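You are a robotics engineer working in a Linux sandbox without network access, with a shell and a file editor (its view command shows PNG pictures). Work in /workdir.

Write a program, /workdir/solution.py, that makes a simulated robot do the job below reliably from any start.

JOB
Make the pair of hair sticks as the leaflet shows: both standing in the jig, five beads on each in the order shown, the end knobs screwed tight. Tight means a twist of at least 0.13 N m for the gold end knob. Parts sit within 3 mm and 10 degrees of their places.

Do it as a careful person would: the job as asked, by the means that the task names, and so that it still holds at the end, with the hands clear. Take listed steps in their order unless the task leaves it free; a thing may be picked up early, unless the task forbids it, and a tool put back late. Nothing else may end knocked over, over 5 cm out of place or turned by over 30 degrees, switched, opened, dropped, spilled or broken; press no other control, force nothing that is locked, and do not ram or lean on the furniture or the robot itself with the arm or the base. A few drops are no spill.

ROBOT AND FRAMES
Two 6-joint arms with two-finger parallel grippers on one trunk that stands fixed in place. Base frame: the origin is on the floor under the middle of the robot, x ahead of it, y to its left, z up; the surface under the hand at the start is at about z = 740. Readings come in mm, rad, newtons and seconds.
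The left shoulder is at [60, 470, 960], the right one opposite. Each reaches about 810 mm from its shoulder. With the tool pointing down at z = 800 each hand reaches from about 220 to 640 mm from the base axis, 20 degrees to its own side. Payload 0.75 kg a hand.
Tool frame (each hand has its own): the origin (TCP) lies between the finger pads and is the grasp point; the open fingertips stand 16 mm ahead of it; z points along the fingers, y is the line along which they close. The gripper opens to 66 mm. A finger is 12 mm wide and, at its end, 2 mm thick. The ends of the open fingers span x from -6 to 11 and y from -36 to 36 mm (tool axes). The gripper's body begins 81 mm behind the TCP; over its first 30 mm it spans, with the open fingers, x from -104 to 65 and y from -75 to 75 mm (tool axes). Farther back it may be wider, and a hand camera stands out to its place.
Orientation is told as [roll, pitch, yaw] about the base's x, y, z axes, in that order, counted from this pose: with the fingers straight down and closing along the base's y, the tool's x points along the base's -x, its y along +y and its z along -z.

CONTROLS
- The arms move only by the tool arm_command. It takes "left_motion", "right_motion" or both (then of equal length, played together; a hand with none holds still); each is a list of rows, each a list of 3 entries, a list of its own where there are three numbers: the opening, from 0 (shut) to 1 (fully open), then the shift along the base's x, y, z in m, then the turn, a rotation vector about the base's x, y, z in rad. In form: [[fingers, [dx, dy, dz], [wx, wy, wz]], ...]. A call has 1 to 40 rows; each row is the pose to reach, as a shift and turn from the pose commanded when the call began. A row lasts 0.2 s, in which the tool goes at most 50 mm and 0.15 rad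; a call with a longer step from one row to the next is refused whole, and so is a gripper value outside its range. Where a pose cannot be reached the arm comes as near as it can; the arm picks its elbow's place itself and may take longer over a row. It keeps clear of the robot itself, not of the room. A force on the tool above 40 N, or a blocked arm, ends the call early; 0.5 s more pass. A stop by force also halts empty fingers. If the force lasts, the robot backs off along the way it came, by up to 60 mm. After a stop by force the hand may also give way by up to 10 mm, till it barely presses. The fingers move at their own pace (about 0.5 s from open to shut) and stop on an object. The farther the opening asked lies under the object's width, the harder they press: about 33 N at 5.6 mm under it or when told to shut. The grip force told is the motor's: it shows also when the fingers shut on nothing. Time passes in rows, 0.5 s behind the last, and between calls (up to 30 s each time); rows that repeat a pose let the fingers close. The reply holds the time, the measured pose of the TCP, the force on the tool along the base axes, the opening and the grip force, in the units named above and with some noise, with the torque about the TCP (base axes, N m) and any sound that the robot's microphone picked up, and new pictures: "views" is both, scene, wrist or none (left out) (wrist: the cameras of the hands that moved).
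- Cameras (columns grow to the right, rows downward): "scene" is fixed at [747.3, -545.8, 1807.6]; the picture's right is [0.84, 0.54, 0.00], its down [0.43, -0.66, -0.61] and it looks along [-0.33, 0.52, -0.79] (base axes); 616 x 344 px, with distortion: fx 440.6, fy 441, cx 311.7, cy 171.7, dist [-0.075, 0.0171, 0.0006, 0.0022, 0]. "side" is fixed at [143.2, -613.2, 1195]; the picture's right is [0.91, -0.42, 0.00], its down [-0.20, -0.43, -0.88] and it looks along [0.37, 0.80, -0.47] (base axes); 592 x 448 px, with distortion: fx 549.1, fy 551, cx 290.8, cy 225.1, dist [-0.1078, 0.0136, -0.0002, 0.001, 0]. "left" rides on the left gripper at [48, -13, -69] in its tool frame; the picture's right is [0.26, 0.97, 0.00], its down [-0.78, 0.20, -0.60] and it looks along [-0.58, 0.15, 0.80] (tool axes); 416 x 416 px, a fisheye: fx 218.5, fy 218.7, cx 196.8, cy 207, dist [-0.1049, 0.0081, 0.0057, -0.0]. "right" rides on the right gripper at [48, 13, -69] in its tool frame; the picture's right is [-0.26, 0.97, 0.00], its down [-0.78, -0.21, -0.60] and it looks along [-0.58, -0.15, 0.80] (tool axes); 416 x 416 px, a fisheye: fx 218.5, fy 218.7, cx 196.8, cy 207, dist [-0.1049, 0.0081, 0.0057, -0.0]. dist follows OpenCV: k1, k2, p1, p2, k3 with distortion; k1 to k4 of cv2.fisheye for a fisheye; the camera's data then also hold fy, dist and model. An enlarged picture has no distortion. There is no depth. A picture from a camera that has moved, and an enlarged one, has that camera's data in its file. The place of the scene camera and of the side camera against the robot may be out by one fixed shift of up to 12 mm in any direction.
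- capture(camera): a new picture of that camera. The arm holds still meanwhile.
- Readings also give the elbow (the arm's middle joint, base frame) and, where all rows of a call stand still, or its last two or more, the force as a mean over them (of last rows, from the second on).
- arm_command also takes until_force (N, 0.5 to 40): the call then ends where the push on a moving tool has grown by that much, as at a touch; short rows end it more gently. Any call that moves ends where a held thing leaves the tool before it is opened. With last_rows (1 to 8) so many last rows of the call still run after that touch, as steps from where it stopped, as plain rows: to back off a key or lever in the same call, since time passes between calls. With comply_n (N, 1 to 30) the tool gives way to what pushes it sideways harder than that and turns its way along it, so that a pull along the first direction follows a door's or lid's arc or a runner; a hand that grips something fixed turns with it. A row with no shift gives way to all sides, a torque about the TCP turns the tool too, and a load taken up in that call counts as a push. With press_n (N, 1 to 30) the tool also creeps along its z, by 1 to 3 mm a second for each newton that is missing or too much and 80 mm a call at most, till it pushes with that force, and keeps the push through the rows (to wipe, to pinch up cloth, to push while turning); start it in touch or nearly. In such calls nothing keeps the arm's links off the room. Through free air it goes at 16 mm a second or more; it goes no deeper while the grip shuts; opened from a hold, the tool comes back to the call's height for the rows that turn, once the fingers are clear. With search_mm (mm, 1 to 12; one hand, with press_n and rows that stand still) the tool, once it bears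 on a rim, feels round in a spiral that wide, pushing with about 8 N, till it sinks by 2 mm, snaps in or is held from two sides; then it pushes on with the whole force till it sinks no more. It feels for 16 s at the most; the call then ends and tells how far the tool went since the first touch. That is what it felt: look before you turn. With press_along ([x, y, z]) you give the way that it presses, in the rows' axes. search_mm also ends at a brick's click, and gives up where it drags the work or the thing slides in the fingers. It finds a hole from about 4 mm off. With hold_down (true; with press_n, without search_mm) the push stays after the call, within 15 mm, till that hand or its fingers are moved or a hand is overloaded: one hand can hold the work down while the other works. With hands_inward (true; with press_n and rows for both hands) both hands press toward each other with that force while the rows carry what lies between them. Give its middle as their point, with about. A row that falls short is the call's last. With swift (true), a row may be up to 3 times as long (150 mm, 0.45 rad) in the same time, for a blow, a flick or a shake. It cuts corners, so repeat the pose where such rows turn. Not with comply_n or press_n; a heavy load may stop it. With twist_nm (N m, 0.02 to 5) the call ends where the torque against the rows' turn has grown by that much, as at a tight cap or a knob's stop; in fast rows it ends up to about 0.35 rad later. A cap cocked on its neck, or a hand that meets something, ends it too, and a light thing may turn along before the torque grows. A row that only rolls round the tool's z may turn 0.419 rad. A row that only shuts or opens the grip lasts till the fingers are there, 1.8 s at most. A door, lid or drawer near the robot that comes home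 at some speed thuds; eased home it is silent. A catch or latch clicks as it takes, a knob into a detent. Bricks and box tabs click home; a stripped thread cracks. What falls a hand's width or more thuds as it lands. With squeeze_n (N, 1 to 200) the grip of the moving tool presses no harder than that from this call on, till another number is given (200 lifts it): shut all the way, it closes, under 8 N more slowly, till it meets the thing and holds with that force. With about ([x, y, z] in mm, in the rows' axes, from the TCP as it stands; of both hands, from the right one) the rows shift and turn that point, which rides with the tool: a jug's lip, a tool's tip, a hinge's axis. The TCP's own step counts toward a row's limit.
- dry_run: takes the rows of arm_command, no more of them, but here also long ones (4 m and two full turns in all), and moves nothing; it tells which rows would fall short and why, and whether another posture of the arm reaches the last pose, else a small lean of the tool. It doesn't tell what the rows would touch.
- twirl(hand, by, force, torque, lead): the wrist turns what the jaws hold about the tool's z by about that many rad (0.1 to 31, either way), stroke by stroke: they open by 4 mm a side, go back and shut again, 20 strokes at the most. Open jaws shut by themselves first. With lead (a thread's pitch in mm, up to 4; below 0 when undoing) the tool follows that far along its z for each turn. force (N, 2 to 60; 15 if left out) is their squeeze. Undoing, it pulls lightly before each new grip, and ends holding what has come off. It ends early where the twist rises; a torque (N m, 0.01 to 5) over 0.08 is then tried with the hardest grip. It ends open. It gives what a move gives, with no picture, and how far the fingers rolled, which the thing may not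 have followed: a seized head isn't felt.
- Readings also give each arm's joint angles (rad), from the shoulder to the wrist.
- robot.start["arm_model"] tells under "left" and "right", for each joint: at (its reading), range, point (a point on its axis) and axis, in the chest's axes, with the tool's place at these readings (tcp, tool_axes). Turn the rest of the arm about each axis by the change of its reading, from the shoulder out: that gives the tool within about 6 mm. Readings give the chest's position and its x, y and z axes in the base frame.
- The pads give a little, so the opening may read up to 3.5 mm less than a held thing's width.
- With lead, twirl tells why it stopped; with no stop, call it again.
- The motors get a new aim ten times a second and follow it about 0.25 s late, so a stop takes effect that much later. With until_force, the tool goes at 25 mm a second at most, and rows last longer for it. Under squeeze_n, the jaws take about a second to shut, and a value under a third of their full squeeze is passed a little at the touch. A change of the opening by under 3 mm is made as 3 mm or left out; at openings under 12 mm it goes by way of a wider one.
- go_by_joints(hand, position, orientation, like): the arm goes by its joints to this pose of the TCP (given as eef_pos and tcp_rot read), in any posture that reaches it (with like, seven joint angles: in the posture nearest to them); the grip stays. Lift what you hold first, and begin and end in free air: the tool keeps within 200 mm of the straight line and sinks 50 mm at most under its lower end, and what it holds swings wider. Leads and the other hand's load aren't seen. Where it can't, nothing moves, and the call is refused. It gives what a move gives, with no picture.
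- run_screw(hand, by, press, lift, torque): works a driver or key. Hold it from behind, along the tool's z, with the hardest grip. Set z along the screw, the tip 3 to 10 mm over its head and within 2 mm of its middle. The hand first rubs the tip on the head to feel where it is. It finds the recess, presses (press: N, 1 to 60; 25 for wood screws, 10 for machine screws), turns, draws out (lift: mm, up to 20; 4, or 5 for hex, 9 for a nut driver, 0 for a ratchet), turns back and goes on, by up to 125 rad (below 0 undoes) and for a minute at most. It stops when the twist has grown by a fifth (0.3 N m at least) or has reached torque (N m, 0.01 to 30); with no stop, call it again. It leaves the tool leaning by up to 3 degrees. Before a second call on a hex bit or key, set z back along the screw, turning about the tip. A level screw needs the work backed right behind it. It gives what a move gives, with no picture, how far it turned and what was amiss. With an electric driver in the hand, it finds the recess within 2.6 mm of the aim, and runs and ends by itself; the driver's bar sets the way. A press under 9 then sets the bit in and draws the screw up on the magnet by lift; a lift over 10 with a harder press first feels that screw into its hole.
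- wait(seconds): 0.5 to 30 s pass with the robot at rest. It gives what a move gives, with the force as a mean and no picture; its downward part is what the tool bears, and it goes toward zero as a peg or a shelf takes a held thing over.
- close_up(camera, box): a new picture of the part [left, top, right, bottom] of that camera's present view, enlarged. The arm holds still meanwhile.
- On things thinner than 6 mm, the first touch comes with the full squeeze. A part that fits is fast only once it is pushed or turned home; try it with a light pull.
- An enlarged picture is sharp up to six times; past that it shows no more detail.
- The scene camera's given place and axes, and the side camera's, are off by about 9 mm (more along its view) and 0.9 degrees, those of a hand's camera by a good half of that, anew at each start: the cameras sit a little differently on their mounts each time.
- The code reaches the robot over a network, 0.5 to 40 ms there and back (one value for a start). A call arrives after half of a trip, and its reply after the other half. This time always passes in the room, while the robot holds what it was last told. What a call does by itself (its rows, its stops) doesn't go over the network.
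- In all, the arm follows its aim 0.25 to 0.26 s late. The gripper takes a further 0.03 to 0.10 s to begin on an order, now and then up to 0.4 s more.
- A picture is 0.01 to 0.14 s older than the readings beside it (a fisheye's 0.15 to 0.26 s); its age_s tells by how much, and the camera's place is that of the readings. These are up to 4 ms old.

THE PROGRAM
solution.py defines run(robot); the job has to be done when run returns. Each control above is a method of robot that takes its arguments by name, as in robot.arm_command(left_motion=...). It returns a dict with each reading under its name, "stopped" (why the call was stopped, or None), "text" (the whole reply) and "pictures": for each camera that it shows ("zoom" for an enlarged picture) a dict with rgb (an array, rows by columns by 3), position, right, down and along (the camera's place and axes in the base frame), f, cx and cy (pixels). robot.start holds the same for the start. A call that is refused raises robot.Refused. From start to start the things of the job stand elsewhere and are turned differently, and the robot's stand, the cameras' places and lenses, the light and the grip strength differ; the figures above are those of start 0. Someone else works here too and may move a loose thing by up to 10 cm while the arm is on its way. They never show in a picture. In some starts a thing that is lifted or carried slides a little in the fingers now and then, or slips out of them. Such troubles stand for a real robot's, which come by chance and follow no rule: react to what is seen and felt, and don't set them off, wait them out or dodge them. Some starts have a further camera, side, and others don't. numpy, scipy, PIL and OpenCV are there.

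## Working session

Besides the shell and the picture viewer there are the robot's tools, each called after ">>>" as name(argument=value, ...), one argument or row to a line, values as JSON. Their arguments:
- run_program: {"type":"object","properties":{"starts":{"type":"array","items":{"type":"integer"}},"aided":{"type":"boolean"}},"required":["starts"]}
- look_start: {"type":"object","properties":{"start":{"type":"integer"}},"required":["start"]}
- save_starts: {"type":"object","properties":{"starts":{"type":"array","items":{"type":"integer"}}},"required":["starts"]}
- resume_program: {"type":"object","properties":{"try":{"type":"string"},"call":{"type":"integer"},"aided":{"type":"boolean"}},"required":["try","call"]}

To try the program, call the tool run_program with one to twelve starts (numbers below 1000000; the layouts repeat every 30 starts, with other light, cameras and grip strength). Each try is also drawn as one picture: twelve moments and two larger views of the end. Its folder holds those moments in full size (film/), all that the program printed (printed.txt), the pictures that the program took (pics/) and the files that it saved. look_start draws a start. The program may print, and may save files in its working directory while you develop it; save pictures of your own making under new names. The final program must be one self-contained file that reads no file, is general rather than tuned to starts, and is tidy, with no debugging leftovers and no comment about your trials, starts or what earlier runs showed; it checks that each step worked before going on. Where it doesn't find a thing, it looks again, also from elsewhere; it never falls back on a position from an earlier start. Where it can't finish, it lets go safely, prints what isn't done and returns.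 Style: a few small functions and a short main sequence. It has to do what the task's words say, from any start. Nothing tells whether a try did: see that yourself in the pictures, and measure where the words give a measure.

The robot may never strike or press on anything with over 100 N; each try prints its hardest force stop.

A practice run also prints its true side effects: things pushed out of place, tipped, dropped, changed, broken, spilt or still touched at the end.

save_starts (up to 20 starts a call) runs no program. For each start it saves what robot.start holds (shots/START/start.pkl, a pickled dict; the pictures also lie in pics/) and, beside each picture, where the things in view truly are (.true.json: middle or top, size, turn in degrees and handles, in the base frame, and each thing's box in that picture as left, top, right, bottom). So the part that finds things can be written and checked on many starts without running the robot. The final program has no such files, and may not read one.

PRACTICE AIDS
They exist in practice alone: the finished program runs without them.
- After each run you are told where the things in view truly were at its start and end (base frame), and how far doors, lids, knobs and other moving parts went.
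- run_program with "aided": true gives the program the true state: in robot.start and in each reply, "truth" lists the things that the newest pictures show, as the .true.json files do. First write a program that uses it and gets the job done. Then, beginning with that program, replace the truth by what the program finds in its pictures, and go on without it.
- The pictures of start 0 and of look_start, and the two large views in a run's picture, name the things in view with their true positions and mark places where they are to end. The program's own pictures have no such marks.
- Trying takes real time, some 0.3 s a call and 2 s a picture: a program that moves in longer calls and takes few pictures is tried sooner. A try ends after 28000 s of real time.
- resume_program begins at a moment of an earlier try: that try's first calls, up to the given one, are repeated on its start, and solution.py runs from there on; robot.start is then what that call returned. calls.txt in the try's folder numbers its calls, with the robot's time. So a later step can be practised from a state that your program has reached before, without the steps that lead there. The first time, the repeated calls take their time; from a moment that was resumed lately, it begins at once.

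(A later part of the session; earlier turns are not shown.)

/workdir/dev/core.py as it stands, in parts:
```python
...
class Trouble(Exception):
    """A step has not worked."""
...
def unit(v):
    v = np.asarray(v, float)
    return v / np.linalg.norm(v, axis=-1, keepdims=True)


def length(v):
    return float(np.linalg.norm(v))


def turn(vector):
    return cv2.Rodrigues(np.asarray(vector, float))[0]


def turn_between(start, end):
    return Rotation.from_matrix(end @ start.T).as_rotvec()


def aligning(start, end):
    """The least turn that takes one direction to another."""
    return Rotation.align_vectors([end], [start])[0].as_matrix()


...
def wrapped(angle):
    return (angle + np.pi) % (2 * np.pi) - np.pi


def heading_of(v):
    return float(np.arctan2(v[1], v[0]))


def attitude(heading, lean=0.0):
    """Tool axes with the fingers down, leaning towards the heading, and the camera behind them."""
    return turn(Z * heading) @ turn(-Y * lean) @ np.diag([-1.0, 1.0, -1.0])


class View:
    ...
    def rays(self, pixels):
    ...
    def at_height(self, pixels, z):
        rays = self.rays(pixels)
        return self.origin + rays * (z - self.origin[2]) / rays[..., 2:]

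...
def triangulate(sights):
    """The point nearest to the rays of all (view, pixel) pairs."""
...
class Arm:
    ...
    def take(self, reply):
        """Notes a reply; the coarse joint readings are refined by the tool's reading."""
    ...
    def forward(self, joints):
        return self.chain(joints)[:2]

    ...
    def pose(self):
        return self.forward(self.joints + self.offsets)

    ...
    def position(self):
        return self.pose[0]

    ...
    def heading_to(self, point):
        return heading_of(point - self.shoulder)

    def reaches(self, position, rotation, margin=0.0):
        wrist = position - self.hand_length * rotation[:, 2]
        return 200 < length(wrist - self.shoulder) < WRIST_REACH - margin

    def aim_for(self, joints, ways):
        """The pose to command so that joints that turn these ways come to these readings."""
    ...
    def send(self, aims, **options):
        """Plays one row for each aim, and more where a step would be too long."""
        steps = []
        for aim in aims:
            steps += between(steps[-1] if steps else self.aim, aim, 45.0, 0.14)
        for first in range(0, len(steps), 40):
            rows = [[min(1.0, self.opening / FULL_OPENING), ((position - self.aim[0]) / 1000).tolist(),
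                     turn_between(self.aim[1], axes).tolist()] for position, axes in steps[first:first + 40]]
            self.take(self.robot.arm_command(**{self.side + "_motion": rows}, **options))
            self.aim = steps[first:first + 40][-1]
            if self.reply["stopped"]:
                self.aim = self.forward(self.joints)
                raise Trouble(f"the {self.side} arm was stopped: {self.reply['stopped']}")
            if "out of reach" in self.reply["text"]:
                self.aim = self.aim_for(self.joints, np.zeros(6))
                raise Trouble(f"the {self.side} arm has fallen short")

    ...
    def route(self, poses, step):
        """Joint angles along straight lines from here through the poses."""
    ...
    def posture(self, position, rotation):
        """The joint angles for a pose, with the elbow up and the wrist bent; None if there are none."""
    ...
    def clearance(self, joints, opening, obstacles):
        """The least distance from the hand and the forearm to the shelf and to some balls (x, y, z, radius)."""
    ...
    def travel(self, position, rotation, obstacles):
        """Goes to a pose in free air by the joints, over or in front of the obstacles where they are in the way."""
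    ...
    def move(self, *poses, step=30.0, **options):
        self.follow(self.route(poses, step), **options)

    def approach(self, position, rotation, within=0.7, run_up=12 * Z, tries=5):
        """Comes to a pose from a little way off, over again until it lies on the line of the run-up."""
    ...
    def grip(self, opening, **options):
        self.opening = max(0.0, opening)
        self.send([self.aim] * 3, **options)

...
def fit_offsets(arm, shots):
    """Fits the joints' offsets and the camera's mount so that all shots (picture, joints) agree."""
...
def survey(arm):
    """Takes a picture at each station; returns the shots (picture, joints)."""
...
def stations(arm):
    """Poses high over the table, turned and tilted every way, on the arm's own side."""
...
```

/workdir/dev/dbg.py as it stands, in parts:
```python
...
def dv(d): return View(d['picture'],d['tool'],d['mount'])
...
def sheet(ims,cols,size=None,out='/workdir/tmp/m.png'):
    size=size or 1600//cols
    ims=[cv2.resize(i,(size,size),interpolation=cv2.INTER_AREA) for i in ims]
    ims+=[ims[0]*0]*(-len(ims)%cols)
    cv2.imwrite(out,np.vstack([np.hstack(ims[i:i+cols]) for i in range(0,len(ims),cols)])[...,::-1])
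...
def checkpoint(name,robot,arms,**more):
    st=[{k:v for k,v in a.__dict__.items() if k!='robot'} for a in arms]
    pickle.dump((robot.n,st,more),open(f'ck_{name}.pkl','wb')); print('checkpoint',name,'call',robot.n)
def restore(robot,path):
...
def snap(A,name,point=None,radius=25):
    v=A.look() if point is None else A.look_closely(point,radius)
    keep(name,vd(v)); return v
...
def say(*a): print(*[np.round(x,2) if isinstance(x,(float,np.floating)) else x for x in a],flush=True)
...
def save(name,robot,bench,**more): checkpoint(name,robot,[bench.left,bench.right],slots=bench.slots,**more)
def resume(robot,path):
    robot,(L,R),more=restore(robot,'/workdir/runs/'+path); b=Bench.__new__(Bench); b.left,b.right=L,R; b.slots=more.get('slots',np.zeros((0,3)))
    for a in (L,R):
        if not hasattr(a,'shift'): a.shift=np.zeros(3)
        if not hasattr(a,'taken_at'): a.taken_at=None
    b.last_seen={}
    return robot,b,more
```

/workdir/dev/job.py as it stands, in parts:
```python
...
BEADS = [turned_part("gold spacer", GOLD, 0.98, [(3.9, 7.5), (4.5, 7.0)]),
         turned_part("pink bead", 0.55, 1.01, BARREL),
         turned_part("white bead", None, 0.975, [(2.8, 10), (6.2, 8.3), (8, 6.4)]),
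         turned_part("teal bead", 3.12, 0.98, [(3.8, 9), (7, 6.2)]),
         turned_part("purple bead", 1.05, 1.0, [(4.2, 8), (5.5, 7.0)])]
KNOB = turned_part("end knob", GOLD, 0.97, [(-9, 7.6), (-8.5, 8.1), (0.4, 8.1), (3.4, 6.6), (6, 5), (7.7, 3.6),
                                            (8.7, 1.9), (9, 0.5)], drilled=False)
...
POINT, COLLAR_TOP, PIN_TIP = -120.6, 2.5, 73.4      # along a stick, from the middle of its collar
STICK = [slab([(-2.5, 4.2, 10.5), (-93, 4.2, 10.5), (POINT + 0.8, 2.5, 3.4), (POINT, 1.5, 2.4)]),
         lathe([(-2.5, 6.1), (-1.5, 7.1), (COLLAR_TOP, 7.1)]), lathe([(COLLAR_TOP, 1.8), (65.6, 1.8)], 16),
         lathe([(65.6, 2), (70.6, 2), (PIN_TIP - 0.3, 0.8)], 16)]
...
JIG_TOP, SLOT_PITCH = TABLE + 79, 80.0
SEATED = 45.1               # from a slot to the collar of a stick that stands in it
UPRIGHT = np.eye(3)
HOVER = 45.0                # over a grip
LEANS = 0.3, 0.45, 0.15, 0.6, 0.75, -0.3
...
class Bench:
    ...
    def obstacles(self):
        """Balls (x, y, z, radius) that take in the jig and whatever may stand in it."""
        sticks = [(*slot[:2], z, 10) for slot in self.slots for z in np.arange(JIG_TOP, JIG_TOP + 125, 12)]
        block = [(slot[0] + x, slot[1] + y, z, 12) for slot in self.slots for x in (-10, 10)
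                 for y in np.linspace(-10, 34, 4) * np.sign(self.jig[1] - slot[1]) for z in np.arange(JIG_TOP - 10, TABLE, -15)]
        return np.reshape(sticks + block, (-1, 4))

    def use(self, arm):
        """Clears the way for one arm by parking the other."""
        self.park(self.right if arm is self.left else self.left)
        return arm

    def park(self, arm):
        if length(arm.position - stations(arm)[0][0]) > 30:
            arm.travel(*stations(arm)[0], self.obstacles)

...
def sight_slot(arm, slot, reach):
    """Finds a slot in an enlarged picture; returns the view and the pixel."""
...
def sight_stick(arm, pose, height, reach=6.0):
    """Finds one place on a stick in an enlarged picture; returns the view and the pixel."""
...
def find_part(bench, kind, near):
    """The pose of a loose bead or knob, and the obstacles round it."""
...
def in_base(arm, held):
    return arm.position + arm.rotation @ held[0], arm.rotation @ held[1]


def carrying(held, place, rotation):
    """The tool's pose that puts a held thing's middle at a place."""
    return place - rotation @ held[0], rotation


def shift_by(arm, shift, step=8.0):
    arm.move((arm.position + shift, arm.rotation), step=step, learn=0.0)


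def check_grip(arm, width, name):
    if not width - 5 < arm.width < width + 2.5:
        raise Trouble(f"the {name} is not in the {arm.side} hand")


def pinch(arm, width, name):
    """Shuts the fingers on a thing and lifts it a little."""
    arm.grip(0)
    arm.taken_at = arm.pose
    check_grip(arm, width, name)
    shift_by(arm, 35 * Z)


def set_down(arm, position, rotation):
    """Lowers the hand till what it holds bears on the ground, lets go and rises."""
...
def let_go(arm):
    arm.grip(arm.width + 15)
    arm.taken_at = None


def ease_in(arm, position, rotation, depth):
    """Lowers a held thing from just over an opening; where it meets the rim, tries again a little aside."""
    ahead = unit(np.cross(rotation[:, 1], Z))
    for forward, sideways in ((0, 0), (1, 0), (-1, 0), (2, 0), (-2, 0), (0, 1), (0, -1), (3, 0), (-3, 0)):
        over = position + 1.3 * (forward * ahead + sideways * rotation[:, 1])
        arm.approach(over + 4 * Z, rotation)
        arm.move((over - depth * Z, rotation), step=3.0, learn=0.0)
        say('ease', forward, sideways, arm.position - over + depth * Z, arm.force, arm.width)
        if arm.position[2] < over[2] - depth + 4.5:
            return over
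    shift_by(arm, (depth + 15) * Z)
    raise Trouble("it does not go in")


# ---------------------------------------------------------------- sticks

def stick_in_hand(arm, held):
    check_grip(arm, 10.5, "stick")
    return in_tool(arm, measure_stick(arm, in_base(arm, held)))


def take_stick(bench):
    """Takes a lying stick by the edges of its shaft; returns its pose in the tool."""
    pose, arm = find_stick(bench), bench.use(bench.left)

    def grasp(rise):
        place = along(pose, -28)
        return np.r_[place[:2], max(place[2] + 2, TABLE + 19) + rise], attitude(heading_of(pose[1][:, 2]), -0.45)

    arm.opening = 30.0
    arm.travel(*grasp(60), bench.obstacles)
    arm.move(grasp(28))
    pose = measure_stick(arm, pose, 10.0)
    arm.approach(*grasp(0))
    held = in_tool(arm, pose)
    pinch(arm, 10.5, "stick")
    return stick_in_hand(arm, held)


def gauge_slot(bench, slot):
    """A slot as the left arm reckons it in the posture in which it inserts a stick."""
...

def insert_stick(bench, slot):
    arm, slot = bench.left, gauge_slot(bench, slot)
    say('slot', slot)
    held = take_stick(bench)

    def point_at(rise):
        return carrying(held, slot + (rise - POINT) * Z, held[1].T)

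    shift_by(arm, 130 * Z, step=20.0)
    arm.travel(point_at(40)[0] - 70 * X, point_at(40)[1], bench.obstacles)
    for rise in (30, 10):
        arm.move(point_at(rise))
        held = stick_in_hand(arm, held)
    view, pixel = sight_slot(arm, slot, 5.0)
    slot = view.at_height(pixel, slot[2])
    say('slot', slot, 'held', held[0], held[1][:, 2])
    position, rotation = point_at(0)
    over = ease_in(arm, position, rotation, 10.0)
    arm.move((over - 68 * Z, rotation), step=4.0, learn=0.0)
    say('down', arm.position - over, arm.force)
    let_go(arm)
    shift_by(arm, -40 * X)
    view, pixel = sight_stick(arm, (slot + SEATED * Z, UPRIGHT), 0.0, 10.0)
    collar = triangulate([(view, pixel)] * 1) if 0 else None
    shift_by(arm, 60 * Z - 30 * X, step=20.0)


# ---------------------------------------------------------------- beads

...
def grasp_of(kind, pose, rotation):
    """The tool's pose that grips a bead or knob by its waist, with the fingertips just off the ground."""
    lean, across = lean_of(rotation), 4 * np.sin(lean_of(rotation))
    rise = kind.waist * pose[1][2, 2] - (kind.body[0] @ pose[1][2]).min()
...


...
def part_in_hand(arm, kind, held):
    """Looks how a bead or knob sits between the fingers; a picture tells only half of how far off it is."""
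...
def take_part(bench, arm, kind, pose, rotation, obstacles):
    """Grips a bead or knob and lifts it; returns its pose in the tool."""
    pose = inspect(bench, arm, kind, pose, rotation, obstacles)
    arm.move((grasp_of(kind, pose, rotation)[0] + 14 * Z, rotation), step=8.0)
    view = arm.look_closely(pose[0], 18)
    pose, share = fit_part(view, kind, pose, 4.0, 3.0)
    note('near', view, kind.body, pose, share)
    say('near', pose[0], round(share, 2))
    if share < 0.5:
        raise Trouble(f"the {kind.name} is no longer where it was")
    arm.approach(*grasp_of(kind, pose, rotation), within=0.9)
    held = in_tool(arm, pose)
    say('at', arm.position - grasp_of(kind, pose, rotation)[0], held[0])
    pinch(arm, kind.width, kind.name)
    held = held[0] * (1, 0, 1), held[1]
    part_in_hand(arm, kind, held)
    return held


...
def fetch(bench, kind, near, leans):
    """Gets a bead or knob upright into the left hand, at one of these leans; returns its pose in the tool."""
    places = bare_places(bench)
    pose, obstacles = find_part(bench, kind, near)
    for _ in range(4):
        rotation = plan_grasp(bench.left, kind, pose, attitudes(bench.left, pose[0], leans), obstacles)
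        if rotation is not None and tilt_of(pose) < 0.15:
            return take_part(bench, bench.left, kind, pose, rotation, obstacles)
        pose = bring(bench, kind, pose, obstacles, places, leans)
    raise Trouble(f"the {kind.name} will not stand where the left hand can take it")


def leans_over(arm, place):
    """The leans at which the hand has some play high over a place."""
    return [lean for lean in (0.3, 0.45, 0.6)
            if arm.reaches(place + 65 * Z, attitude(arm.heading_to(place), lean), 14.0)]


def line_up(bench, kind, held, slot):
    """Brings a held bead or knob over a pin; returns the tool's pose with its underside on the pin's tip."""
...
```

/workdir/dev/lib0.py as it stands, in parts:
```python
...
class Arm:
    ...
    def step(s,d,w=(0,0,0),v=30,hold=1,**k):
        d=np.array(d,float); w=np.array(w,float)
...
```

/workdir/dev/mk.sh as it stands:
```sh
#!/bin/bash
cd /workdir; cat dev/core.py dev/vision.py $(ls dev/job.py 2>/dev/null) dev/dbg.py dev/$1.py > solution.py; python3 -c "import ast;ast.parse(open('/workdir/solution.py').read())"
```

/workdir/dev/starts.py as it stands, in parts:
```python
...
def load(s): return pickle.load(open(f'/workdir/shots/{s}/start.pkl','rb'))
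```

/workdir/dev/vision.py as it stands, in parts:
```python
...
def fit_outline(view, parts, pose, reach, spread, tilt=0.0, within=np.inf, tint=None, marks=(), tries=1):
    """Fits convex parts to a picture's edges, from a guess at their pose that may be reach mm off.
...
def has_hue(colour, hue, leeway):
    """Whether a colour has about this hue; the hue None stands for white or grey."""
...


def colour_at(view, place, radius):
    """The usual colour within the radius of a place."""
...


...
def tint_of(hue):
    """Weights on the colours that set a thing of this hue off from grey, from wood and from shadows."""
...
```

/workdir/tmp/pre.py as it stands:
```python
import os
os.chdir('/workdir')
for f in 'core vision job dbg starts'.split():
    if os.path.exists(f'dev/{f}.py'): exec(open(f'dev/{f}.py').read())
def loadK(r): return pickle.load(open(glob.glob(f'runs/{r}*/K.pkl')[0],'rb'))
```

```bash
cd /workdir && sed -n '760,767p' runs/034_start0/calls.txt; cat > dev/e22.py <<'EOF'
def swung(pose, centre, angle, sink=0.0):
    R=turn(Z*angle); return centre+R@(pose[0]-centre)-sink*Z, R@pose[1]
def push(arm,poses):
    path=np.array(arm.route(poses,30.))-arm.offsets; aims=[]; ways=getattr(arm,'ways',np.zeros(6))
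    for last,j in zip([arm.joints,*path],path):
        ways=np.clip(ways+(j-last)/0.001,-1,1); aims.append(arm.aim_for(j,ways))
    arm.ways=ways; arm.send(aims)
def tk(robot,arm,name,place,want):
    r=arm.reply; tq=np.array(r['left_ft_torque']); ax=arm.forward(arm.joints)[1][:,2]
    v=snap(arm,'k',place,22); tr=robot.last.get('truth',[])
    t=[t for t in tr if 'knob' in t['name'] and t['centre'][2]>900][0]
    st=[t['yaw'] for t in tr if 'stick' in t['name'] and t['centre'][1]>100]
    say(name,t['yaw'],st,'tz',tq[2],'troll',round(-tq@ax,3),'lag',round(turn_between(want[1],arm.rotation)[2]*1000),'F',r['left_grasp_force'],round(arm.position[2]-want[0][2],1))
def main(robot):
    r0=robot.start
    robot,b,more=resume(robot,'033_start0/ck_over.pkl')
    arm=b.left; position,rotation,tip=more['position'],more['rotation'],more['tip']
    arm.take(r0); arm.aim=arm.aim_for(arm.joints,np.zeros(6)); arm.opening=0
    p,R=swung((position,rotation),tip,1.0)
    for s in range(2):
        a0=0
        for a in ([-0.5,-1,-1.3,-1.5,-1.6,-1.7,-1.8,-1.9,-2.0,-2.1,-2.2,-2.3,-2.4,-2.6] if s==0 else [-0.05,-.1,-.15,-.2,-.3,-.5,-.8,-1.2,-1.6,-2]):
            push(arm,[swung((p,R),tip,x,6.5) for x in np.linspace(a0,a,int((a0-a)/0.1)+2)[1:]]); a0=a
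            tk(robot,arm,f'{s} {a}',tip,swung((p,R),tip,a))
        arm.grip(28); tk(robot,arm,'open',tip,swung((p,R),tip,a))
        arm.move(*[swung((p,R),tip,x,6) for x in np.linspace(a+.1,0,20)],learn=0.)
        arm.grip(0); arm.ways=np.zeros(6); tk(robot,arm,'shut',tip,swung((p,R),tip,0))
EOF
dev/mk.sh e22
```

```text
760 1572.4 s arm_command
761 1572.4 s close_up
762 1573.7 s arm_command
763 1579.2 s arm_command
764 1580.6 s arm_command
765 1586.1 s arm_command
766 1586.1 s close_up
767 1587.4 s arm_command
```

>>> resume_program(
  try="034_start0",
  call=764,
  aided=true,
)

```text
start 0: the program ran to its end; ended at 1627 s after 59 calls; force stops 0; side effects: finial is still touched; picture: runs/035_start0/film.png
truly, at the start (base frame, mm): brown hair stick middle [388.0, 302.0, 764.0], turned 0.0 degrees; gold spacer bead middle [402.0, -141.0, 748.0], turned -116.0 degrees; pink barrel bead middle [398.0, -37.0, 751.0], turned -116.0 degrees; white pearl bead middle [426.0, -205.0, 752.0], turned -116.0 degrees; teal faceted bead middle [422.0, -100.0, 751.0], turned -116.0 degrees; purple drum bead middle [337.0, -160.0, 749.0], turned -116.0 degrees; brown hair stick middle [436.0, 302.0, 764.0], turned 0.0 degrees; gold spacer bead middle [488.0, -81.0, 748.0], turned -116.0 degrees; pink barrel bead middle [382.0, -182.0, 751.0], turned -116.0 degrees; white pearl bead middle [378.0, -78.0, 752.0], turned -116.0 degrees; teal faceted bead middle [357.0, -119.0, 751.0], turned -116.0 degrees; purple drum bead middle [467.0, -122.0, 749.0], turned -116.0 degrees; gold end knob middle [539.0, 323.0, 757.0], turned -91.0 degrees; gold end knob middle [537.0, 277.0, 757.0], turned -90.0 degrees; orange barrel bead middle [443.0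, -59.0, 751.0], turned -116.0 degrees; bead tray middle [412.0, -121.0, 744.0], turned -116.0 degrees
truly, at the end (base frame, mm): brown hair stick middle [472.0, 40.0, 841.0], turned 90.0 degrees; gold spacer bead middle [472.0, 39.0, 871.0], turned -104.0 degrees; pink barrel bead middle [472.0, 39.0, 883.0], turned -105.0 degrees; white pearl bead middle [472.0, 121.0, 898.0], turned -90.0 degrees; teal faceted bead middle [472.0, 121.0, 913.0], turned -10.0 degrees; purple drum bead middle [472.0, 39.0, 925.0], turned -96.0 degrees; brown hair stick middle [472.0, 120.0, 841.0], turned 86.0 degrees; gold spacer bead middle [472.0, 121.0, 872.0], turned -130.0 degrees; pink barrel bead middle [472.0, 121.0, 883.0], turned -58.0 degrees; white pearl bead middle [473.0, 40.0, 898.0], turned -103.0 degrees; teal faceted bead middle [473.0, 40.0, 913.0], turned -99.0 degrees; purple drum bead middle [472.0, 120.0, 925.0], turned -94.0 degrees; gold end knob middle [539.0, 323.0, 757.0], turned -91.0 degrees; gold end knob middle [472.0, 120.0, 941.0], turned 3.0 degrees; orange barrel bead middle [443.0, -59.0, 751.0], turned -116.0 degrees; green faceted bead middle [447.0, -163.0, 751.0], turned -116.0 degrees
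0 -0.5 86.0 [85.0] tz 0.05 troll -0.01 lag 4 F 33.3 -5.9
0 -1 57.0 [85.0] tz 0.04 troll 0.02 lag 0 F 32.9 -5.8
0 -1.3 40.0 [85.0] tz 0.03 troll 0.0 lag -1 F 32.7 -5.9
0 -1.5 29.0 [85.0] tz 0.04 troll -0.0 lag 2 F 33.2 -5.9
0 -1.6 23.0 [85.0] tz 0.04 troll -0.01 lag 1 F 33.7 -5.9
0 -1.7 18.0 [83.0] tz 0.11 troll 0.04 lag 3 F 33.1 -6.0
0 -1.8 13.0 [82.0] tz 0.1 troll 0.05 lag 3 F 33.2 -6.1
0 -1.9 12.0 [82.0] tz 0.12 troll 0.07 lag 5 F 33.0 -6.1
0 -2.0 8.0 [81.0] tz 0.18 troll 0.13 lag 6 F 32.8 -6.0
0 -2.1 5.0 [81.0] tz 0.17 troll 0.13 lag 8 F 33.2 -6.1
0 -2.2 2.0 [80.0] tz 0.2 troll 0.16 lag 11 F 33.0 -6.0
0 -2.3 -1.0 [80.0] tz 0.27 troll 0.23 lag 12 F 33.3 -6.1
0 -2.4 0.0 [81.0] tz 0.19 troll 0.16 lag 8 F 33.3 -6.0
0 -2.6 0.0 [81.0] tz 0.18 troll 0.14 lag 8 F 33.2 -6.4
open 8.0 [89.0] tz 0.05 troll 0.02 lag -7 F 0.0 -6.4
shut 8.0 [88.0] tz 0.01 troll -0.02 lag -1 F 33.4 -6.2
1 -0.05 5.0 [86.0] tz 0.07 troll 0.03 lag -3 F 33.2 -6.2
1 -0.1 2.0 [83.0] tz 0.13 troll 0.08 lag 6 F 33.6 -6.2
1 -0.15 1.0 [82.0] tz 0.18 troll 0.11 lag 9 F 33.3 -6.1
1 -0.2 1.0 [82.0] tz 0.14 troll 0.06 lag 6 F 33.2 -6.1
1 -0.3 0.0 [81.0] tz 0.22 troll 0.14 lag 12 F 32.5 -6.1
1 -0.5 -1.0 [80.0] tz 0.18 troll 0.11 lag 9 F 33.2 -6.2
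1 -0.8 2.0 [83.0] tz 0.06 troll 0.0 lag 5 F 32.9 -6.2
1 -1.2 -3.0 [80.0] tz 0.19 troll 0.16 lag 15 F 33.1 -5.9
1 -1.6 -3.0 [81.0] tz 0.14 troll 0.09 lag 6 F 33.2 -6.2
1 -2 -2.0 [82.0] tz 0.09 troll 0.05 lag 7 F 33.0 -6.2
open 2.0 [86.0] tz 0.04 troll -0.0 lag -5 F 0.1 -6.5
shut 3.0 [86.0] tz 0.02 troll 0.04 lag -4 F 32.9 -5.8
```

```bash
cd /workdir && cat > dev/e23.py <<'EOF'
def swung(pose, centre, angle, sink=0.0):
    R=turn(Z*angle); return centre+R@(pose[0]-centre)-sink*Z, R@pose[1]
def tk(robot,arm,name,place,want):
    v=snap(arm,'k',place,22); tr=robot.last.get('truth',[])
    t=[t for t in tr if 'knob' in t['name'] and t['centre'][2]>900][0]
    st=[t['centre'] for t in tr if 'purple' in t['name'] and t['centre'][1]>100]
    say(name,robot.n,t['centre'],t['foot_top_z'][0],t['tilt'],st,np.round(arm.position-want[0],1),arm.width)
def main(robot):
    robot,b,more=resume(robot,'033_start0/ck_over.pkl')
    arm=b.left; p,R,tip=more['position'],more['rotation'],more['tip']
    ahead=unit(np.cross(R[:,1],Z))
    for off in (3.5,2.5,1.8,1.0,0):
        o=p+off*ahead
        arm.approach(o+4*Z,R,within=0.4); arm.move((o-6*Z,R),step=2,learn=0.); tk(robot,arm,f'{off} down',tip,(p,R))
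        if off==0 or off==2.5:
            arm.move(*[swung((o,R),tip+off*ahead,x,6) for x in np.arange(-0.1,-1.01,-0.1)],learn=0.); tk(robot,arm,'turned',tip,swung((p,R),tip,-1))
            arm.move(swung((o,R),tip+off*ahead,-1,-6),step=3,learn=0.); tk(robot,arm,'up',tip,swung((p,R),tip,-1))
        else:
            arm.move((o+6*Z,R),step=3,learn=0.); tk(robot,arm,'up',tip,(p,R))
EOF
dev/mk.sh e23
```

```text
(no output)
```

>>> resume_program(
  try="033_start0",
  call=671,
  aided=true,
)

```text
start 0: the program ran to its end; ended at 1417 s after 52 calls; force stops 0; side effects: finial is still touched; picture: runs/036_start0/film.png
truly, at the start (base frame, mm): brown hair stick middle [388.0, 302.0, 764.0], turned 0.0 degrees; gold spacer bead middle [402.0, -141.0, 748.0], turned -116.0 degrees; pink barrel bead middle [398.0, -37.0, 751.0], turned -116.0 degrees; white pearl bead middle [426.0, -205.0, 752.0], turned -116.0 degrees; teal faceted bead middle [422.0, -100.0, 751.0], turned -116.0 degrees; purple drum bead middle [337.0, -160.0, 749.0], turned -116.0 degrees; brown hair stick middle [436.0, 302.0, 764.0], turned 0.0 degrees; gold spacer bead middle [488.0, -81.0, 748.0], turned -116.0 degrees; pink barrel bead middle [382.0, -182.0, 751.0], turned -116.0 degrees; white pearl bead middle [378.0, -78.0, 752.0], turned -116.0 degrees; teal faceted bead middle [357.0, -119.0, 751.0], turned -116.0 degrees; purple drum bead middle [467.0, -122.0, 749.0], turned -116.0 degrees; gold end knob middle [539.0, 323.0, 757.0], turned -91.0 degrees; gold end knob middle [537.0, 277.0, 757.0], turned -90.0 degrees; orange barrel bead middle [443.0, -59.0, 751.0], turned -116.0 degrees; bead tray middle [412.0, -121.0, 744.0], turned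 -116.0 degrees
truly, at the end (base frame, mm): brown hair stick middle [472.0, 40.0, 841.0], turned 90.0 degrees; gold spacer bead middle [472.0, 39.0, 871.0], turned -104.0 degrees; pink barrel bead middle [472.0, 39.0, 883.0], turned -105.0 degrees; white pearl bead middle [471.0, 121.0, 906.0], turned 148.0 degrees; teal faceted bead middle [471.0, 121.0, 921.0], turned -128.0 degrees; purple drum bead middle [472.0, 39.0, 925.0], turned -96.0 degrees; brown hair stick middle [472.0, 120.0, 849.0], turned 86.0 degrees; gold spacer bead middle [471.0, 121.0, 879.0], turned -138.0 degrees; pink barrel bead middle [471.0, 121.0, 891.0], turned -58.0 degrees; white pearl bead middle [473.0, 40.0, 898.0], turned -103.0 degrees; teal faceted bead middle [473.0, 40.0, 913.0], turned -99.0 degrees; purple drum bead middle [471.0, 121.0, 933.0], turned 172.0 degrees; gold end knob middle [539.0, 323.0, 757.0], turned -91.0 degrees; gold end knob middle [471.0, 121.0, 953.0], turned -109.0 degrees; green faceted bead middle [447.0, -163.0, 751.0], turned -116.0 degrees; orange barrel bead middle [443.0, -59.0, 751.0], turned -116.0 degrees
3.5 down 683 [478.0, 115.0, 945.0] 935.0 12 [[472.0, 118.0, 925.0]] [ 5.7 -5.3 -0.5] 15.0
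up 685 [476.0, 118.0, 954.0] 943.0 13 [[471.0, 120.0, 925.0]] [ 4.  -2.2  8.1] 15.0
2.5 down 689 [476.0, 118.0, 945.0] 935.0 2 [[475.0, 118.0, 925.0]] [ 3.6 -2.4 -1.3] 15.0
turned 691 [474.0, 117.0, 945.0] 936.0 1 [[473.0, 117.0, 925.0]] [ 1.8 -3.2 -1.7] 15.0
up 693 [474.0, 118.0, 953.0] 944.0 1 [[473.0, 118.0, 934.0]] [ 1.8 -2.6  7.4] 15.0
1.8 down 697 [475.0, 118.0, 945.0] 936.0 2 [[475.0, 119.0, 925.0]] [ 3.3 -2.  -1.5] 15.0
up 699 [473.0, 120.0, 952.0] 943.0 1 [[473.0, 121.0, 933.0]] [ 1.3 -0.3  6.2] 15.0
1.0 down 711 [474.0, 119.0, 945.0] 936.0 1 [[474.0, 119.0, 925.0]] [ 2.1 -1.6 -1.5] 15.0
up 713 [472.0, 120.0, 953.0] 944.0 0 [[472.0, 120.0, 934.0]] [ 0.5 -0.4  7.1] 15.0
0 down 719 [472.0, 120.0, 945.0] 936.0 0 [[472.0, 121.0, 925.0]] [ 0.5 -0.2 -1.4] 15.0
turned 721 [471.0, 120.0, 945.0] 936.0 0 [[472.0, 120.0, 925.0]] [-0.7 -0.6 -1.5] 15.0
up 723 [471.0, 121.0, 953.0] 944.0 0 [[471.0, 121.0, 933.0]] [-0.6  0.5  6.7] 15.0
```

```bash
cd /workdir && cat > tmp/t8.py <<'EOF'
exec(open('/workdir/tmp/pre.py').read())
K=loadK('036'); K4=loadK('034')
sheet([k['picture']['rgb'] for k in K['k'][:5]+K['k'][-3:]+K4['k'][:1]+K4['k'][-1:]],5)
EOF
python3 tmp/t8.py
```

```text
(no output)
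```

View /workdir/tmp/m.png

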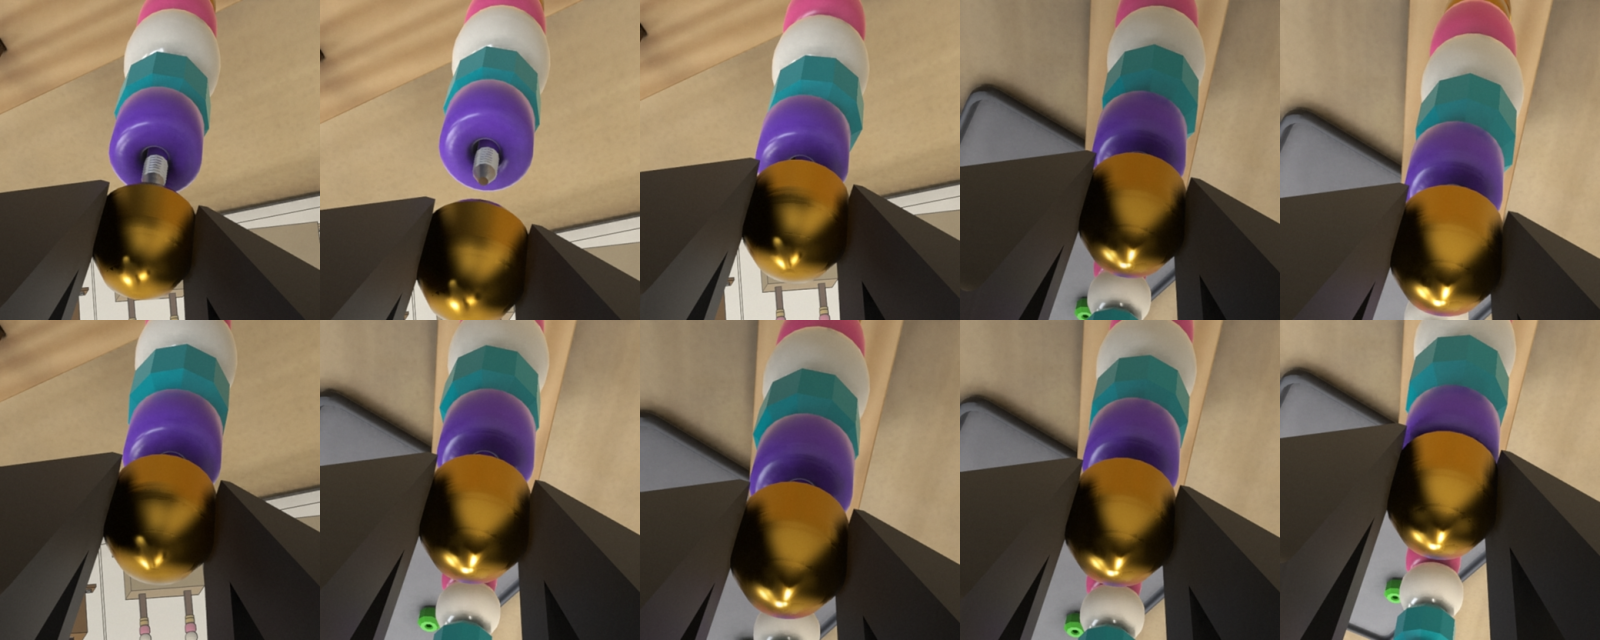

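```bash
cd /workdir && cp dev/job.py dev/job_v2.py && python3 - <<'EOF'
s=open('dev/job.py').read()
s=s.replace('''UPRIGHT = np.eye(3)
''','''KNOB_LOOSE, KNOB_HOME = 7.5, 3.4    # from the tip of a pin to the middle of a knob, before and after screwing
TIGHT = 0.16                # N m, a little more than is asked for
UPRIGHT = np.eye(3)
''')
s=s.replace('''    def use(self, arm):''','''    def tip(self, pin):
        return self.slots[pin] + (SEATED + PIN_TIP) * Z

    def use(self, arm):''')
s=s.replace('''def pinch(arm, width, name):
    """Shuts the fingers on a thing and lifts it a little."""
    arm.grip(0)
    arm.taken_at = arm.pose
    check_grip(arm, width, name)
    shift_by(arm, 35 * Z)
''','''def pinch(arm, width, name, lift):
    """Shuts the fingers on a thing and lifts it."""
    arm.grip(0)
    arm.taken_at = *arm.pose, lift
    check_grip(arm, width, name)
    shift_by(arm, 35 * Z)
''')
s=s.replace('pinch(arm, 10.5, "stick")','pinch(arm, 10.5, "stick", 165.0)').replace('pinch(arm, kind.width, kind.name)','pinch(arm, kind.width, kind.name, HOVER)')
old=s[s.index('def ease_in'):s.index('# ---------------------------------------------------------------- sticks')]
new='''def nudges(rotation):
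    """Small level shifts to try in turn where something does not go in at once."""
    ahead = unit(np.cross(rotation[:, 1], Z))
    return [1.3 * (forward * ahead + sideways * rotation[:, 1])
            for forward, sideways in ((0, 0), (1, 0), (-1, 0), (0, 1), (0, -1), (2, 0), (-2, 0))]


def ease_in(arm, position, rotation, depth):
    """Lowers a held thing from just over an opening; where it meets the rim, tries again a little aside."""
    for nudge in nudges(rotation):
        over = position + nudge
        arm.approach(over + 4 * Z, rotation)
        arm.move((over - depth * Z, rotation), step=3.0, learn=0.0)
        say('ease', nudge, arm.position - over + depth * Z, arm.force, arm.width)
        if arm.position[2] < over[2] - depth + 4.5:
            return over
    raise Trouble("it does not go in")


def leans_over(arm, tip, swing=0.0):
    """The leans at which the hand has some play over a pin, and can swing round it that far."""
    return [lean for lean in (0.3, 0.45, 0.6)
            if all(arm.reaches(tip + rise * Z, attitude(arm.heading_to(tip) + angle, lean), 14.0)
                   for rise, angle in ((65, 0.0), (25, swing)))]


def look_down_on(bench, pin, place):
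    """A close picture of a place on a standing stick, taken with the empty hand over its pin."""
    arm, tip = bench.use(bench.left), bench.tip(pin)
    if length(arm.position - tip - 45 * Z) > 15:
        arm.opening = 32.0
        arm.travel(tip + 45 * Z, attitude(arm.heading_to(tip), leans_over(arm, tip)[0]), bench.obstacles)
    return arm.look_closely(place, 20)


'''
s=s.replace(old,new)
old=s[s.index('def insert_stick'):s.index('# ---------------------------------------------------------------- beads')]
new='''def insert_stick(bench, pin):
    arm, slot = bench.left, gauge_slot(bench, bench.slots[pin])
    say('slot', slot, slot - bench.slots[pin])
    held = take_stick(bench)

    def point_at(rise):
        return carrying(held, slot + (rise - POINT) * Z, held[1].T)

    shift_by(arm, 130 * Z, step=20.0)
    arm.travel(point_at(40)[0] - 70 * X, point_at(40)[1], bench.obstacles)
    for rise in (30, 10):
        arm.move(point_at(rise))
        held = stick_in_hand(arm, held)
    view, pixel = sight_slot(arm, slot, 5.0)
    slot = view.at_height(pixel, slot[2])
    say('slot', slot, 'held', held[0], held[1][:, 2])
    position, rotation = point_at(0)
    over = ease_in(arm, position, rotation, 10.0)
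    arm.move((over - 68 * Z, rotation), step=4.0, learn=0.0)
    say('down', arm.position - over, arm.force)
    let_go(arm)
    shift_by(arm, 20 * Z - 45 * X)
    shift_by(arm, 60 * Z - 15 * X, step=20.0)
    if not stick_is_in(bench, pin):
        raise Trouble("the stick does not stand in its slot")


def stick_is_in(bench, pin):
    tip = bench.tip(pin)
    view = look_down_on(bench, pin, tip)
    (place, _), share = fit_outline(view, [part - PIN_TIP * Z for part in STICK], (tip, UPRIGHT), 6.0, 6.0,
                                    within=14.0, tries=12)
    note('in', view, STICK, (place - PIN_TIP * Z, UPRIGHT), share)
    say('in slot', place - tip, round(share, 2))
    return share > 0.65 and length(place - tip) < 6.5


'''
s=s.replace(old,new)
old=s[s.index('def leans_over(arm, place)'):]
new='''def line_up(bench, kind, held, pin):
    """Brings a held bead or knob over a pin, and measures anew where that is."""
    arm, tip, sights = bench.left, bench.tip(pin), []
    rotation = turn(Z * wrapped(arm.heading_to(tip) - heading_of(arm.rotation[:, 1]) + np.pi / 2)) @ arm.rotation
    for sideways in (22, -22, 0):
        position = carrying(held, tip + (kind.height / 2 + 22) * Z, rotation)[0] + sideways * rotation[:, 1]
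        arm.move((position, rotation), step=10.0) if sights else arm.travel(position + 12 * Z, rotation, bench.obstacles)
        sights.append(sight_stick(arm, (tip - PIN_TIP * Z, UPRIGHT), PIN_TIP))
    bench.slots[pin] += triangulate(sights) - tip
    say('tip', bench.tip(pin), bench.tip(pin) - tip, [round(length(np.cross(bench.tip(pin) - v.origin, v.rays(p))), 2) for v, p in sights])
    return rotation


def on_tip(bench, kind, held, pin, rotation):
    """The tool's pose that stands a held bead or knob upright on the tip of a pin."""
    held = part_in_hand(bench.left, kind, held)
    return carrying(held, bench.tip(pin) + kind.height / 2 * Z, aligning(rotation @ held[1][:, 2], Z) @ rotation)


def bead_place(bench, pin, index):
    stack = sum(bead.height for bead in BEADS[:index]) + BEADS[index].height / 2
    return bench.tip(pin) + (COLLAR_TOP - PIN_TIP + stack) * Z


def thread_bead(bench, pin, index):
    arm, kind = bench.left, BEADS[index]
    held = fetch(bench, kind, bench.jig - (40, 240, 0), leans_over(arm, bench.tip(pin)))
    position, rotation = on_tip(bench, kind, held, pin, line_up(bench, kind, held, pin))
    over = ease_in(arm, position, rotation, 11.0)
    way = bench.tip(pin)[2] + kind.height / 2 - bead_place(bench, pin, index)[2]
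    arm.move((over - min(way - 2, 45) * Z, rotation), step=5.0, learn=0.0)
    say('down', arm.position - over, arm.force, arm.width)
    let_go(arm)
    arm.move((over + 25 * Z, rotation), step=8.0, learn=0.0)
    if not bead_is_on(bench, pin, index):
        raise Trouble(f"the {kind.name} is not on its pin")


def stands_at(bench, pin, kind, place):
    """Whether a bead or knob of this kind is seen uppermost at a place on a pin."""
    view = look_down_on(bench, pin, place)
    pose, share = fit_outline(view, kind.body, (place, UPRIGHT), 4.0, np.array([1.0, 1.0, 3.0]), marks=kind.hole, tries=6)
    colour = colour_at(view, place, kind.width / 2)
    note('on ' + kind.name, view, kind.body, pose, share)
    say('on pin', pose[0] - place, round(share, 2), colour)
    return share > 0.5 and length(pose[0] - place) < 5 and has_hue(colour, kind.hue, 0.55)


def bead_is_on(bench, pin, index):
    return stands_at(bench, pin, BEADS[index], bead_place(bench, pin, index))


# ---------------------------------------------------------------- knobs

def swung(pose, centre, angle, rise=0.0):
    """A pose of the tool, turned about the upright line through a centre and raised."""
    return centre + turn(Z * angle) @ (pose[0] - centre) + rise * Z, turn(Z * angle) @ pose[1]


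def swing(arm, pose, centre, angle, learn=0.0, **options):
    """Leads the tool round the upright line through a centre, till it is that far round from the pose."""
    start = turn_between(pose[1], arm.rotation)[2]
    angles = np.linspace(start, angle, int(abs(angle - start) / 0.115) + 2)[1:]
    arm.move(*(swung(pose, centre, step) for step in angles), learn=learn, **options)


def knob_over_bead(arm, held):
    """How much higher a knob between the fingers stands over the last bead than when it is screwed home."""
    kind, knob = BEADS[-1], in_base(arm, part_in_hand(arm, KNOB, held))[0]
    place = knob - (KNOB_HOME + PIN_TIP - COLLAR_TOP - sum(bead.height for bead in BEADS) + kind.height / 2) * Z
    view = arm.look_closely(place - 5 * Z, 22)
    pose, share = fit_outline(view, kind.body, (place - 5 * Z, UPRIGHT), 10.0, np.array([0.5, 0.5, 6.0]),
                              tint=tint_of(kind.hue), tries=3)
    note('under', view, kind.body, pose, share)
    say('gap', place - pose[0], round(share, 2))
    return place[2] - pose[0][2] if share > 0.3 else np.inf


def start_knob(bench, pin):
    """Sets a knob on a pin and gives it a first turn; it has caught when a light pull lifts the stick too."""
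    arm = bench.left
    held = fetch(bench, KNOB, bench.jig + (70, 220, 0), leans_over(arm, bench.tip(pin), 0.8))
    rotation, tip = line_up(bench, KNOB, held, pin), bench.tip(pin)
    for nudge in nudges(rotation)[:5]:
        position, axes = on_tip(bench, KNOB, held, pin, rotation)
        pressing = position + nudge - 5.5 * Z, axes
        arm.approach(position + nudge + 4 * Z, axes, within=0.5)
        arm.move(pressing, step=2.0, learn=0.0)
        say('press', arm.position - position)
        swing(arm, pressing, tip + nudge, -0.8)
        arm.move(swung(pressing, tip + nudge, -0.8, 13.0), step=3.0, learn=0.0)
        if knob_over_bead(arm, held) < KNOB_LOOSE - KNOB_HOME + 4:
            arm.move(swung(pressing, tip + nudge, -0.8, 1.5), step=3.0, learn=0.0)
            return let_go(arm)
        arm.move(swung(pressing, tip + nudge, 0.0, 25.0))
    raise Trouble("the end knob does not catch on the thread")


def knob_is_on(bench, pin):
    return stands_at(bench, pin, KNOB, bench.tip(pin) + KNOB_LOOSE * Z)


def plan_strokes(bench, pin):
    """A grip on a knob that stands on its pin, and how far the hand can swing either way from there."""
    arm, tip = bench.left, bench.tip(pin)
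    grip = grasp_of(KNOB, (tip + KNOB_HOME * Z, UPRIGHT), attitude(arm.heading_to(tip), leans_over(arm, tip, 0.8)[0]))
    others = bench.obstacles[np.linalg.norm(bench.obstacles[:, :2] - tip[:2], axis=1) > 20]
    for reach in np.arange(1.4, 0.3, -0.1):
        postures = [arm.posture(*swung(grip, tip, angle, 5.0)) for angle in np.linspace(-reach, reach, 9)]
        if all(joints is not None and arm.clearance(joints, 32.0, others) > 10 for joints in postures):
            return grip, reach
    raise Trouble("there is no room to turn the end knob")


def tighten_knob(bench, pin):
    """Turns a knob stroke by stroke, till the twist has stopped three strokes on end."""
    arm, tip, stops = bench.left, bench.tip(pin), 0
    grip, reach = plan_strokes(bench, pin)
    arm.opening = 30.0
    arm.travel(grip[0] + 35 * Z, grip[1], bench.obstacles)
    arm.approach(*grip)
    for _ in range(int(30 / reach)):
        swing(arm, grip, tip, reach, learn=0.4)
        miss = arm.position - swung(grip, tip, reach)[0]
        arm.grip(0)
        check_grip(arm, KNOB.width, KNOB.name)
        swing(arm, grip, tip, -reach, twist_nm=TIGHT)
        say('stroke', miss, arm.width, round(turn_between(grip[1], arm.rotation)[2], 2), arm.reply['left_ft_torque'][2], arm.reply['stopped'])
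        stops = stops + 1 if arm.reply["stopped"] else 0
        if stops == 3:
            break
        let_go(arm)
    swing(arm, grip, tip, turn_between(grip[1], arm.rotation)[2] + 0.1)
    rise = knob_over_bead(arm, ((tip + KNOB_HOME * Z - grip[0]) @ grip[1], grip[1].T))
    let_go(arm)
    shift_by(arm, 35 * Z)
    if stops < 3 or rise > 2.2:
        raise Trouble("the end knob is not tight")


# ---------------------------------------------------------------- the job

def calibrate(bench):
    bench.park(bench.right)
    for arm in (bench.left, bench.right):
        say('matches', fit_offsets(arm, survey(arm)), arm.offsets * 1000)
        arm.move(stations(arm)[0])


def recover(bench):
    """Draws the hands away from the sticks, and puts back whatever they still hold."""
    for arm in (bench.left, bench.right):
        if arm.taken_at is None and arm.opening == 0:
            let_go(arm)
        if any(length((arm.position - slot)[:2]) < 25 and arm.position[2] < JIG_TOP + 150 for slot in bench.slots):
            shift_by(arm, (JIG_TOP + 160 - arm.position[2]) * Z)
        if arm.taken_at is not None and arm.width > 4:
            position, rotation, lift = arm.taken_at
            arm.travel(position + lift * Z, rotation, bench.obstacles)
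            set_down(arm, position, rotation)
        elif arm.taken_at is not None:
            let_go(arm)


def attempt(bench, step, is_done, *details):
    """Does a step; where it goes wrong, looks how things stand and begins it afresh."""
    for tries in range(7):
        try:
            recover(bench)
            if not (tries and is_done and is_done(bench, *details)):
                step(bench, *details)
            bench.last_seen.clear()
            return True
        except Trouble as trouble:
            print(f"Trying again: {trouble}.")
    return False


def steps():
    """The steps in the leaflet's order: (what it is, how to do it, how to see that it is done, details)."""
    pins = list(enumerate(("right", "left")))
    yield "calibrating the arms", calibrate, None
    yield "finding the jig", find_jig, None
    for pin, side in pins:
        yield f"standing the {side} stick in the jig", insert_stick, stick_is_in, pin
    for (index, kind), (pin, side) in itertools.product(enumerate(BEADS), pins):
        yield f"threading the {side} {kind.name}", thread_bead, bead_is_on, pin, index
    for pin, side in pins:
        yield f"setting on the {side} end knob", start_knob, knob_is_on, pin
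        yield f"tightening the {side} end knob", tighten_knob, None, pin


def clear_hands(bench):
    for arm in (bench.left, bench.right):
        bench.park(arm)
'''
s=s.replace(old,new)
s=s.replace('''    pose, obstacles = find_part(bench, kind, near)
''','''    pose, obstacles = find_part(bench, kind, bench.last_seen.get(kind.name, near))
''')
open('dev/job.py','w').write(s)
s=open('dev/core.py').read()
s=s.replace('''                self.aim = self.forward(self.joints)
                raise Trouble(f"the {self.side} arm was stopped''','''                self.aim = self.forward(self.joints)
                if "twist_nm" in options and "t" in self.reply["stopped"]:
                    return
                raise Trouble(f"the {self.side} arm was stopped''')
open('dev/core.py','w').write(s)
EOF
cat >> dev/dbg.py <<'EOF'
def work(robot,bench,first=0,last=99):
    for i,(name,*step) in enumerate(steps()):
        if first<=i<last:
            say('===',i,name,robot.t,robot.n)
            if not attempt(bench,*step): say('FAILED',name); return
            save(f'{i}',robot,bench)
    attempt(bench,clear_hands,None); say('END',robot.t)
EOF
sed -i "s/; print('checkpoint',name,'call',robot.n)//" dev/dbg.py
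cat > dev/e24.py <<'EOF'
def main(robot):
    robot,b,more=resume(robot,'032_start0/ck_beads.pkl')
    work(robot,b,14)
EOF
dev/mk.sh e24
cat > tmp/t10.py <<'EOF'
exec(open('/workdir/tmp/pre.py').read())
def note(*a): pass
class FA:
    def __init__(s,v): s.v=v; s.position,s.rotation=v.tool; s.width=15; s.side='left'
    def look_closely(s,p,r): return s.v
n,st,more=pickle.load(open('runs/033_start0/ck_over.pkl','rb'))
held=more['held']
for k in loadK('036')['k']+loadK('034')['k'][::3]:
    try: print(round(knob_over_bead(FA(dv(k)),held),1))
    except Trouble as e: print(e)
EOF
python3 tmp/t10.py | paste - - - | cut -c1-200
```

```text
held [0.26 0.   9.98] [-0.17  0.33  9.5 ] [-0.   -0.01  1.  ] 0.77 15	gap [ 0.53  0.38 17.85] 0.35	17.9
held [0.26 0.   9.98] [-0.16  0.29  9.5 ] [ 0.01 -0.03  1.  ] 0.91 15	gap [ 0.51  0.2  21.2 ] 0.57	21.2
held [0.26 0.   9.98] [0.16 0.28 9.72] [-0.02 -0.    1.  ] 0.88 15	gap [0.38 0.33 5.78] 0.72	5.8
held [0.26 0.   9.98] [0.14 0.27 9.75] [-0.01  0.02  1.  ] 0.89 15	gap [0.47 0.13 5.13] 0.64	5.1
held [0.26 0.   9.98] [0.16 0.33 9.71] [-0.01  0.01  1.  ] 0.93 15	gap [0.54 0.14 5.02] 0.65	5.0
held [0.26 0.   9.98] [0.13 0.28 9.66] [-0.02 -0.    1.  ] 0.88 15	gap [-0.05 -0.3   5.89] 0.75	5.9
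held [0.26 0.   9.98] [0.13 0.3  9.61] [ 0.   -0.01  1.  ] 0.86 15	gap [-0.13 -0.25  5.74] 0.72	5.7
held [0.26 0.   9.98] [0.15 0.23 9.72] [-0.02 -0.    1.  ] 0.92 15	gap [-0.16 -0.33  5.74] 0.74	5.7
held [0.26 0.   9.98] [0.14 0.29 9.62] [-0.   -0.01  1.  ] 0.89 15	gap [-0.2  -0.29  5.64] 0.7	5.6
held [0.26 0.   9.98] [0.16 0.28 9.66] [-0.02 -0.    1.  ] 0.87 15	gap [-0.17 -0.27  5.54] 0.7	5.5
held [0.26 0.   9.98] [0.16 0.31 9.7 ] [-0.01  0.02  1.  ] 0.9 15	gap [-0.16 -0.09  5.62] 0.69	5.6
held [0.26 0.   9.98] [0.17 0.27 9.72] [-0.01  0.02  1.  ] 0.85 15	gap [-0.12 -0.08  5.47] 0.67	5.5
held [0.26 0.   9.98] [0.4  0.33 9.9 ] [-0.01  0.02  1.  ] 0.88 15	gap [-0.11  0.19  4.56] 0.66	4.6
held [0.26 0.   9.98] [-0.23  0.31  9.58] [-0.    0.02  1.  ] 0.88 15	gap [ 0.12 -0.1   5.3 ] 0.65	5.3
held [0.26 0.   9.98] [-0.37  0.3   9.77] [-0.01  0.02  1.  ] 0.89 15	gap [-0.14  0.16  3.96] 0.64	4.0
held [0.26 0.   9.98] [-0.58  0.33  9.3 ] [-0.    0.02  1.  ] 0.88 15	gap [-0.15  0.19  2.7 ] 0.64	2.7
held [0.26 0.   9.98] [-0.27  0.3   9.18] [-0.01  0.02  1.  ] 0.91 15	gap [-0.11  0.15  2.3 ] 0.62	2.3
held [0.26 0.   9.98] [ 1.07  0.32 10.67] [-0.    0.02  1.  ] 0.83 15	gap [0.01 0.2  2.2 ] 0.61	2.2
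held [0.26 0.   9.98] [0.57 0.33 9.54] [-0.01  0.01  1.  ] 0.86 15	gap [-0.14  0.18  0.74] 0.61	0.7
held [0.26 0.   9.98] [0.16 0.29 8.9 ] [-0.01  0.01  1.  ] 0.86 15	gap [0.15 0.01 2.06] 0.61	2.1
held [0.26 0.   9.98] [-0.46  0.26  8.61] [-0.01  0.01  1.  ] 0.91 15	gap [-0.06 -0.08  1.66] 0.62	1.7
held [0.26 0.   9.98] [-0.85  0.3   8.22] [-0.01 -0.    1.  ] 0.89 15	gap [-0.15 -0.03  0.43] 0.61	0.4
held [0.26 0.   9.98] [-0.59  0.17  8.7 ] [-0.03 -0.02  1.  ] 0.77 15	gap [-0.19 -0.12  1.59] 0.57	1.6
held [0.26 0.   9.98] [-0.28  0.37  8.12] [-0.01 -0.    1.  ] 0.89 15	gap [-0.01  0.08  0.58] 0.61	0.6
```

```bash
cd /workdir && sed -i 's/< KNOB_LOOSE - KNOB_HOME + 4:/< 11:/; s/if stops < 3 or rise > 2.2:/if stops < 3 or rise > 3.8:/' dev/job.py && dev/mk.sh e24
```

```text
(no output)
```

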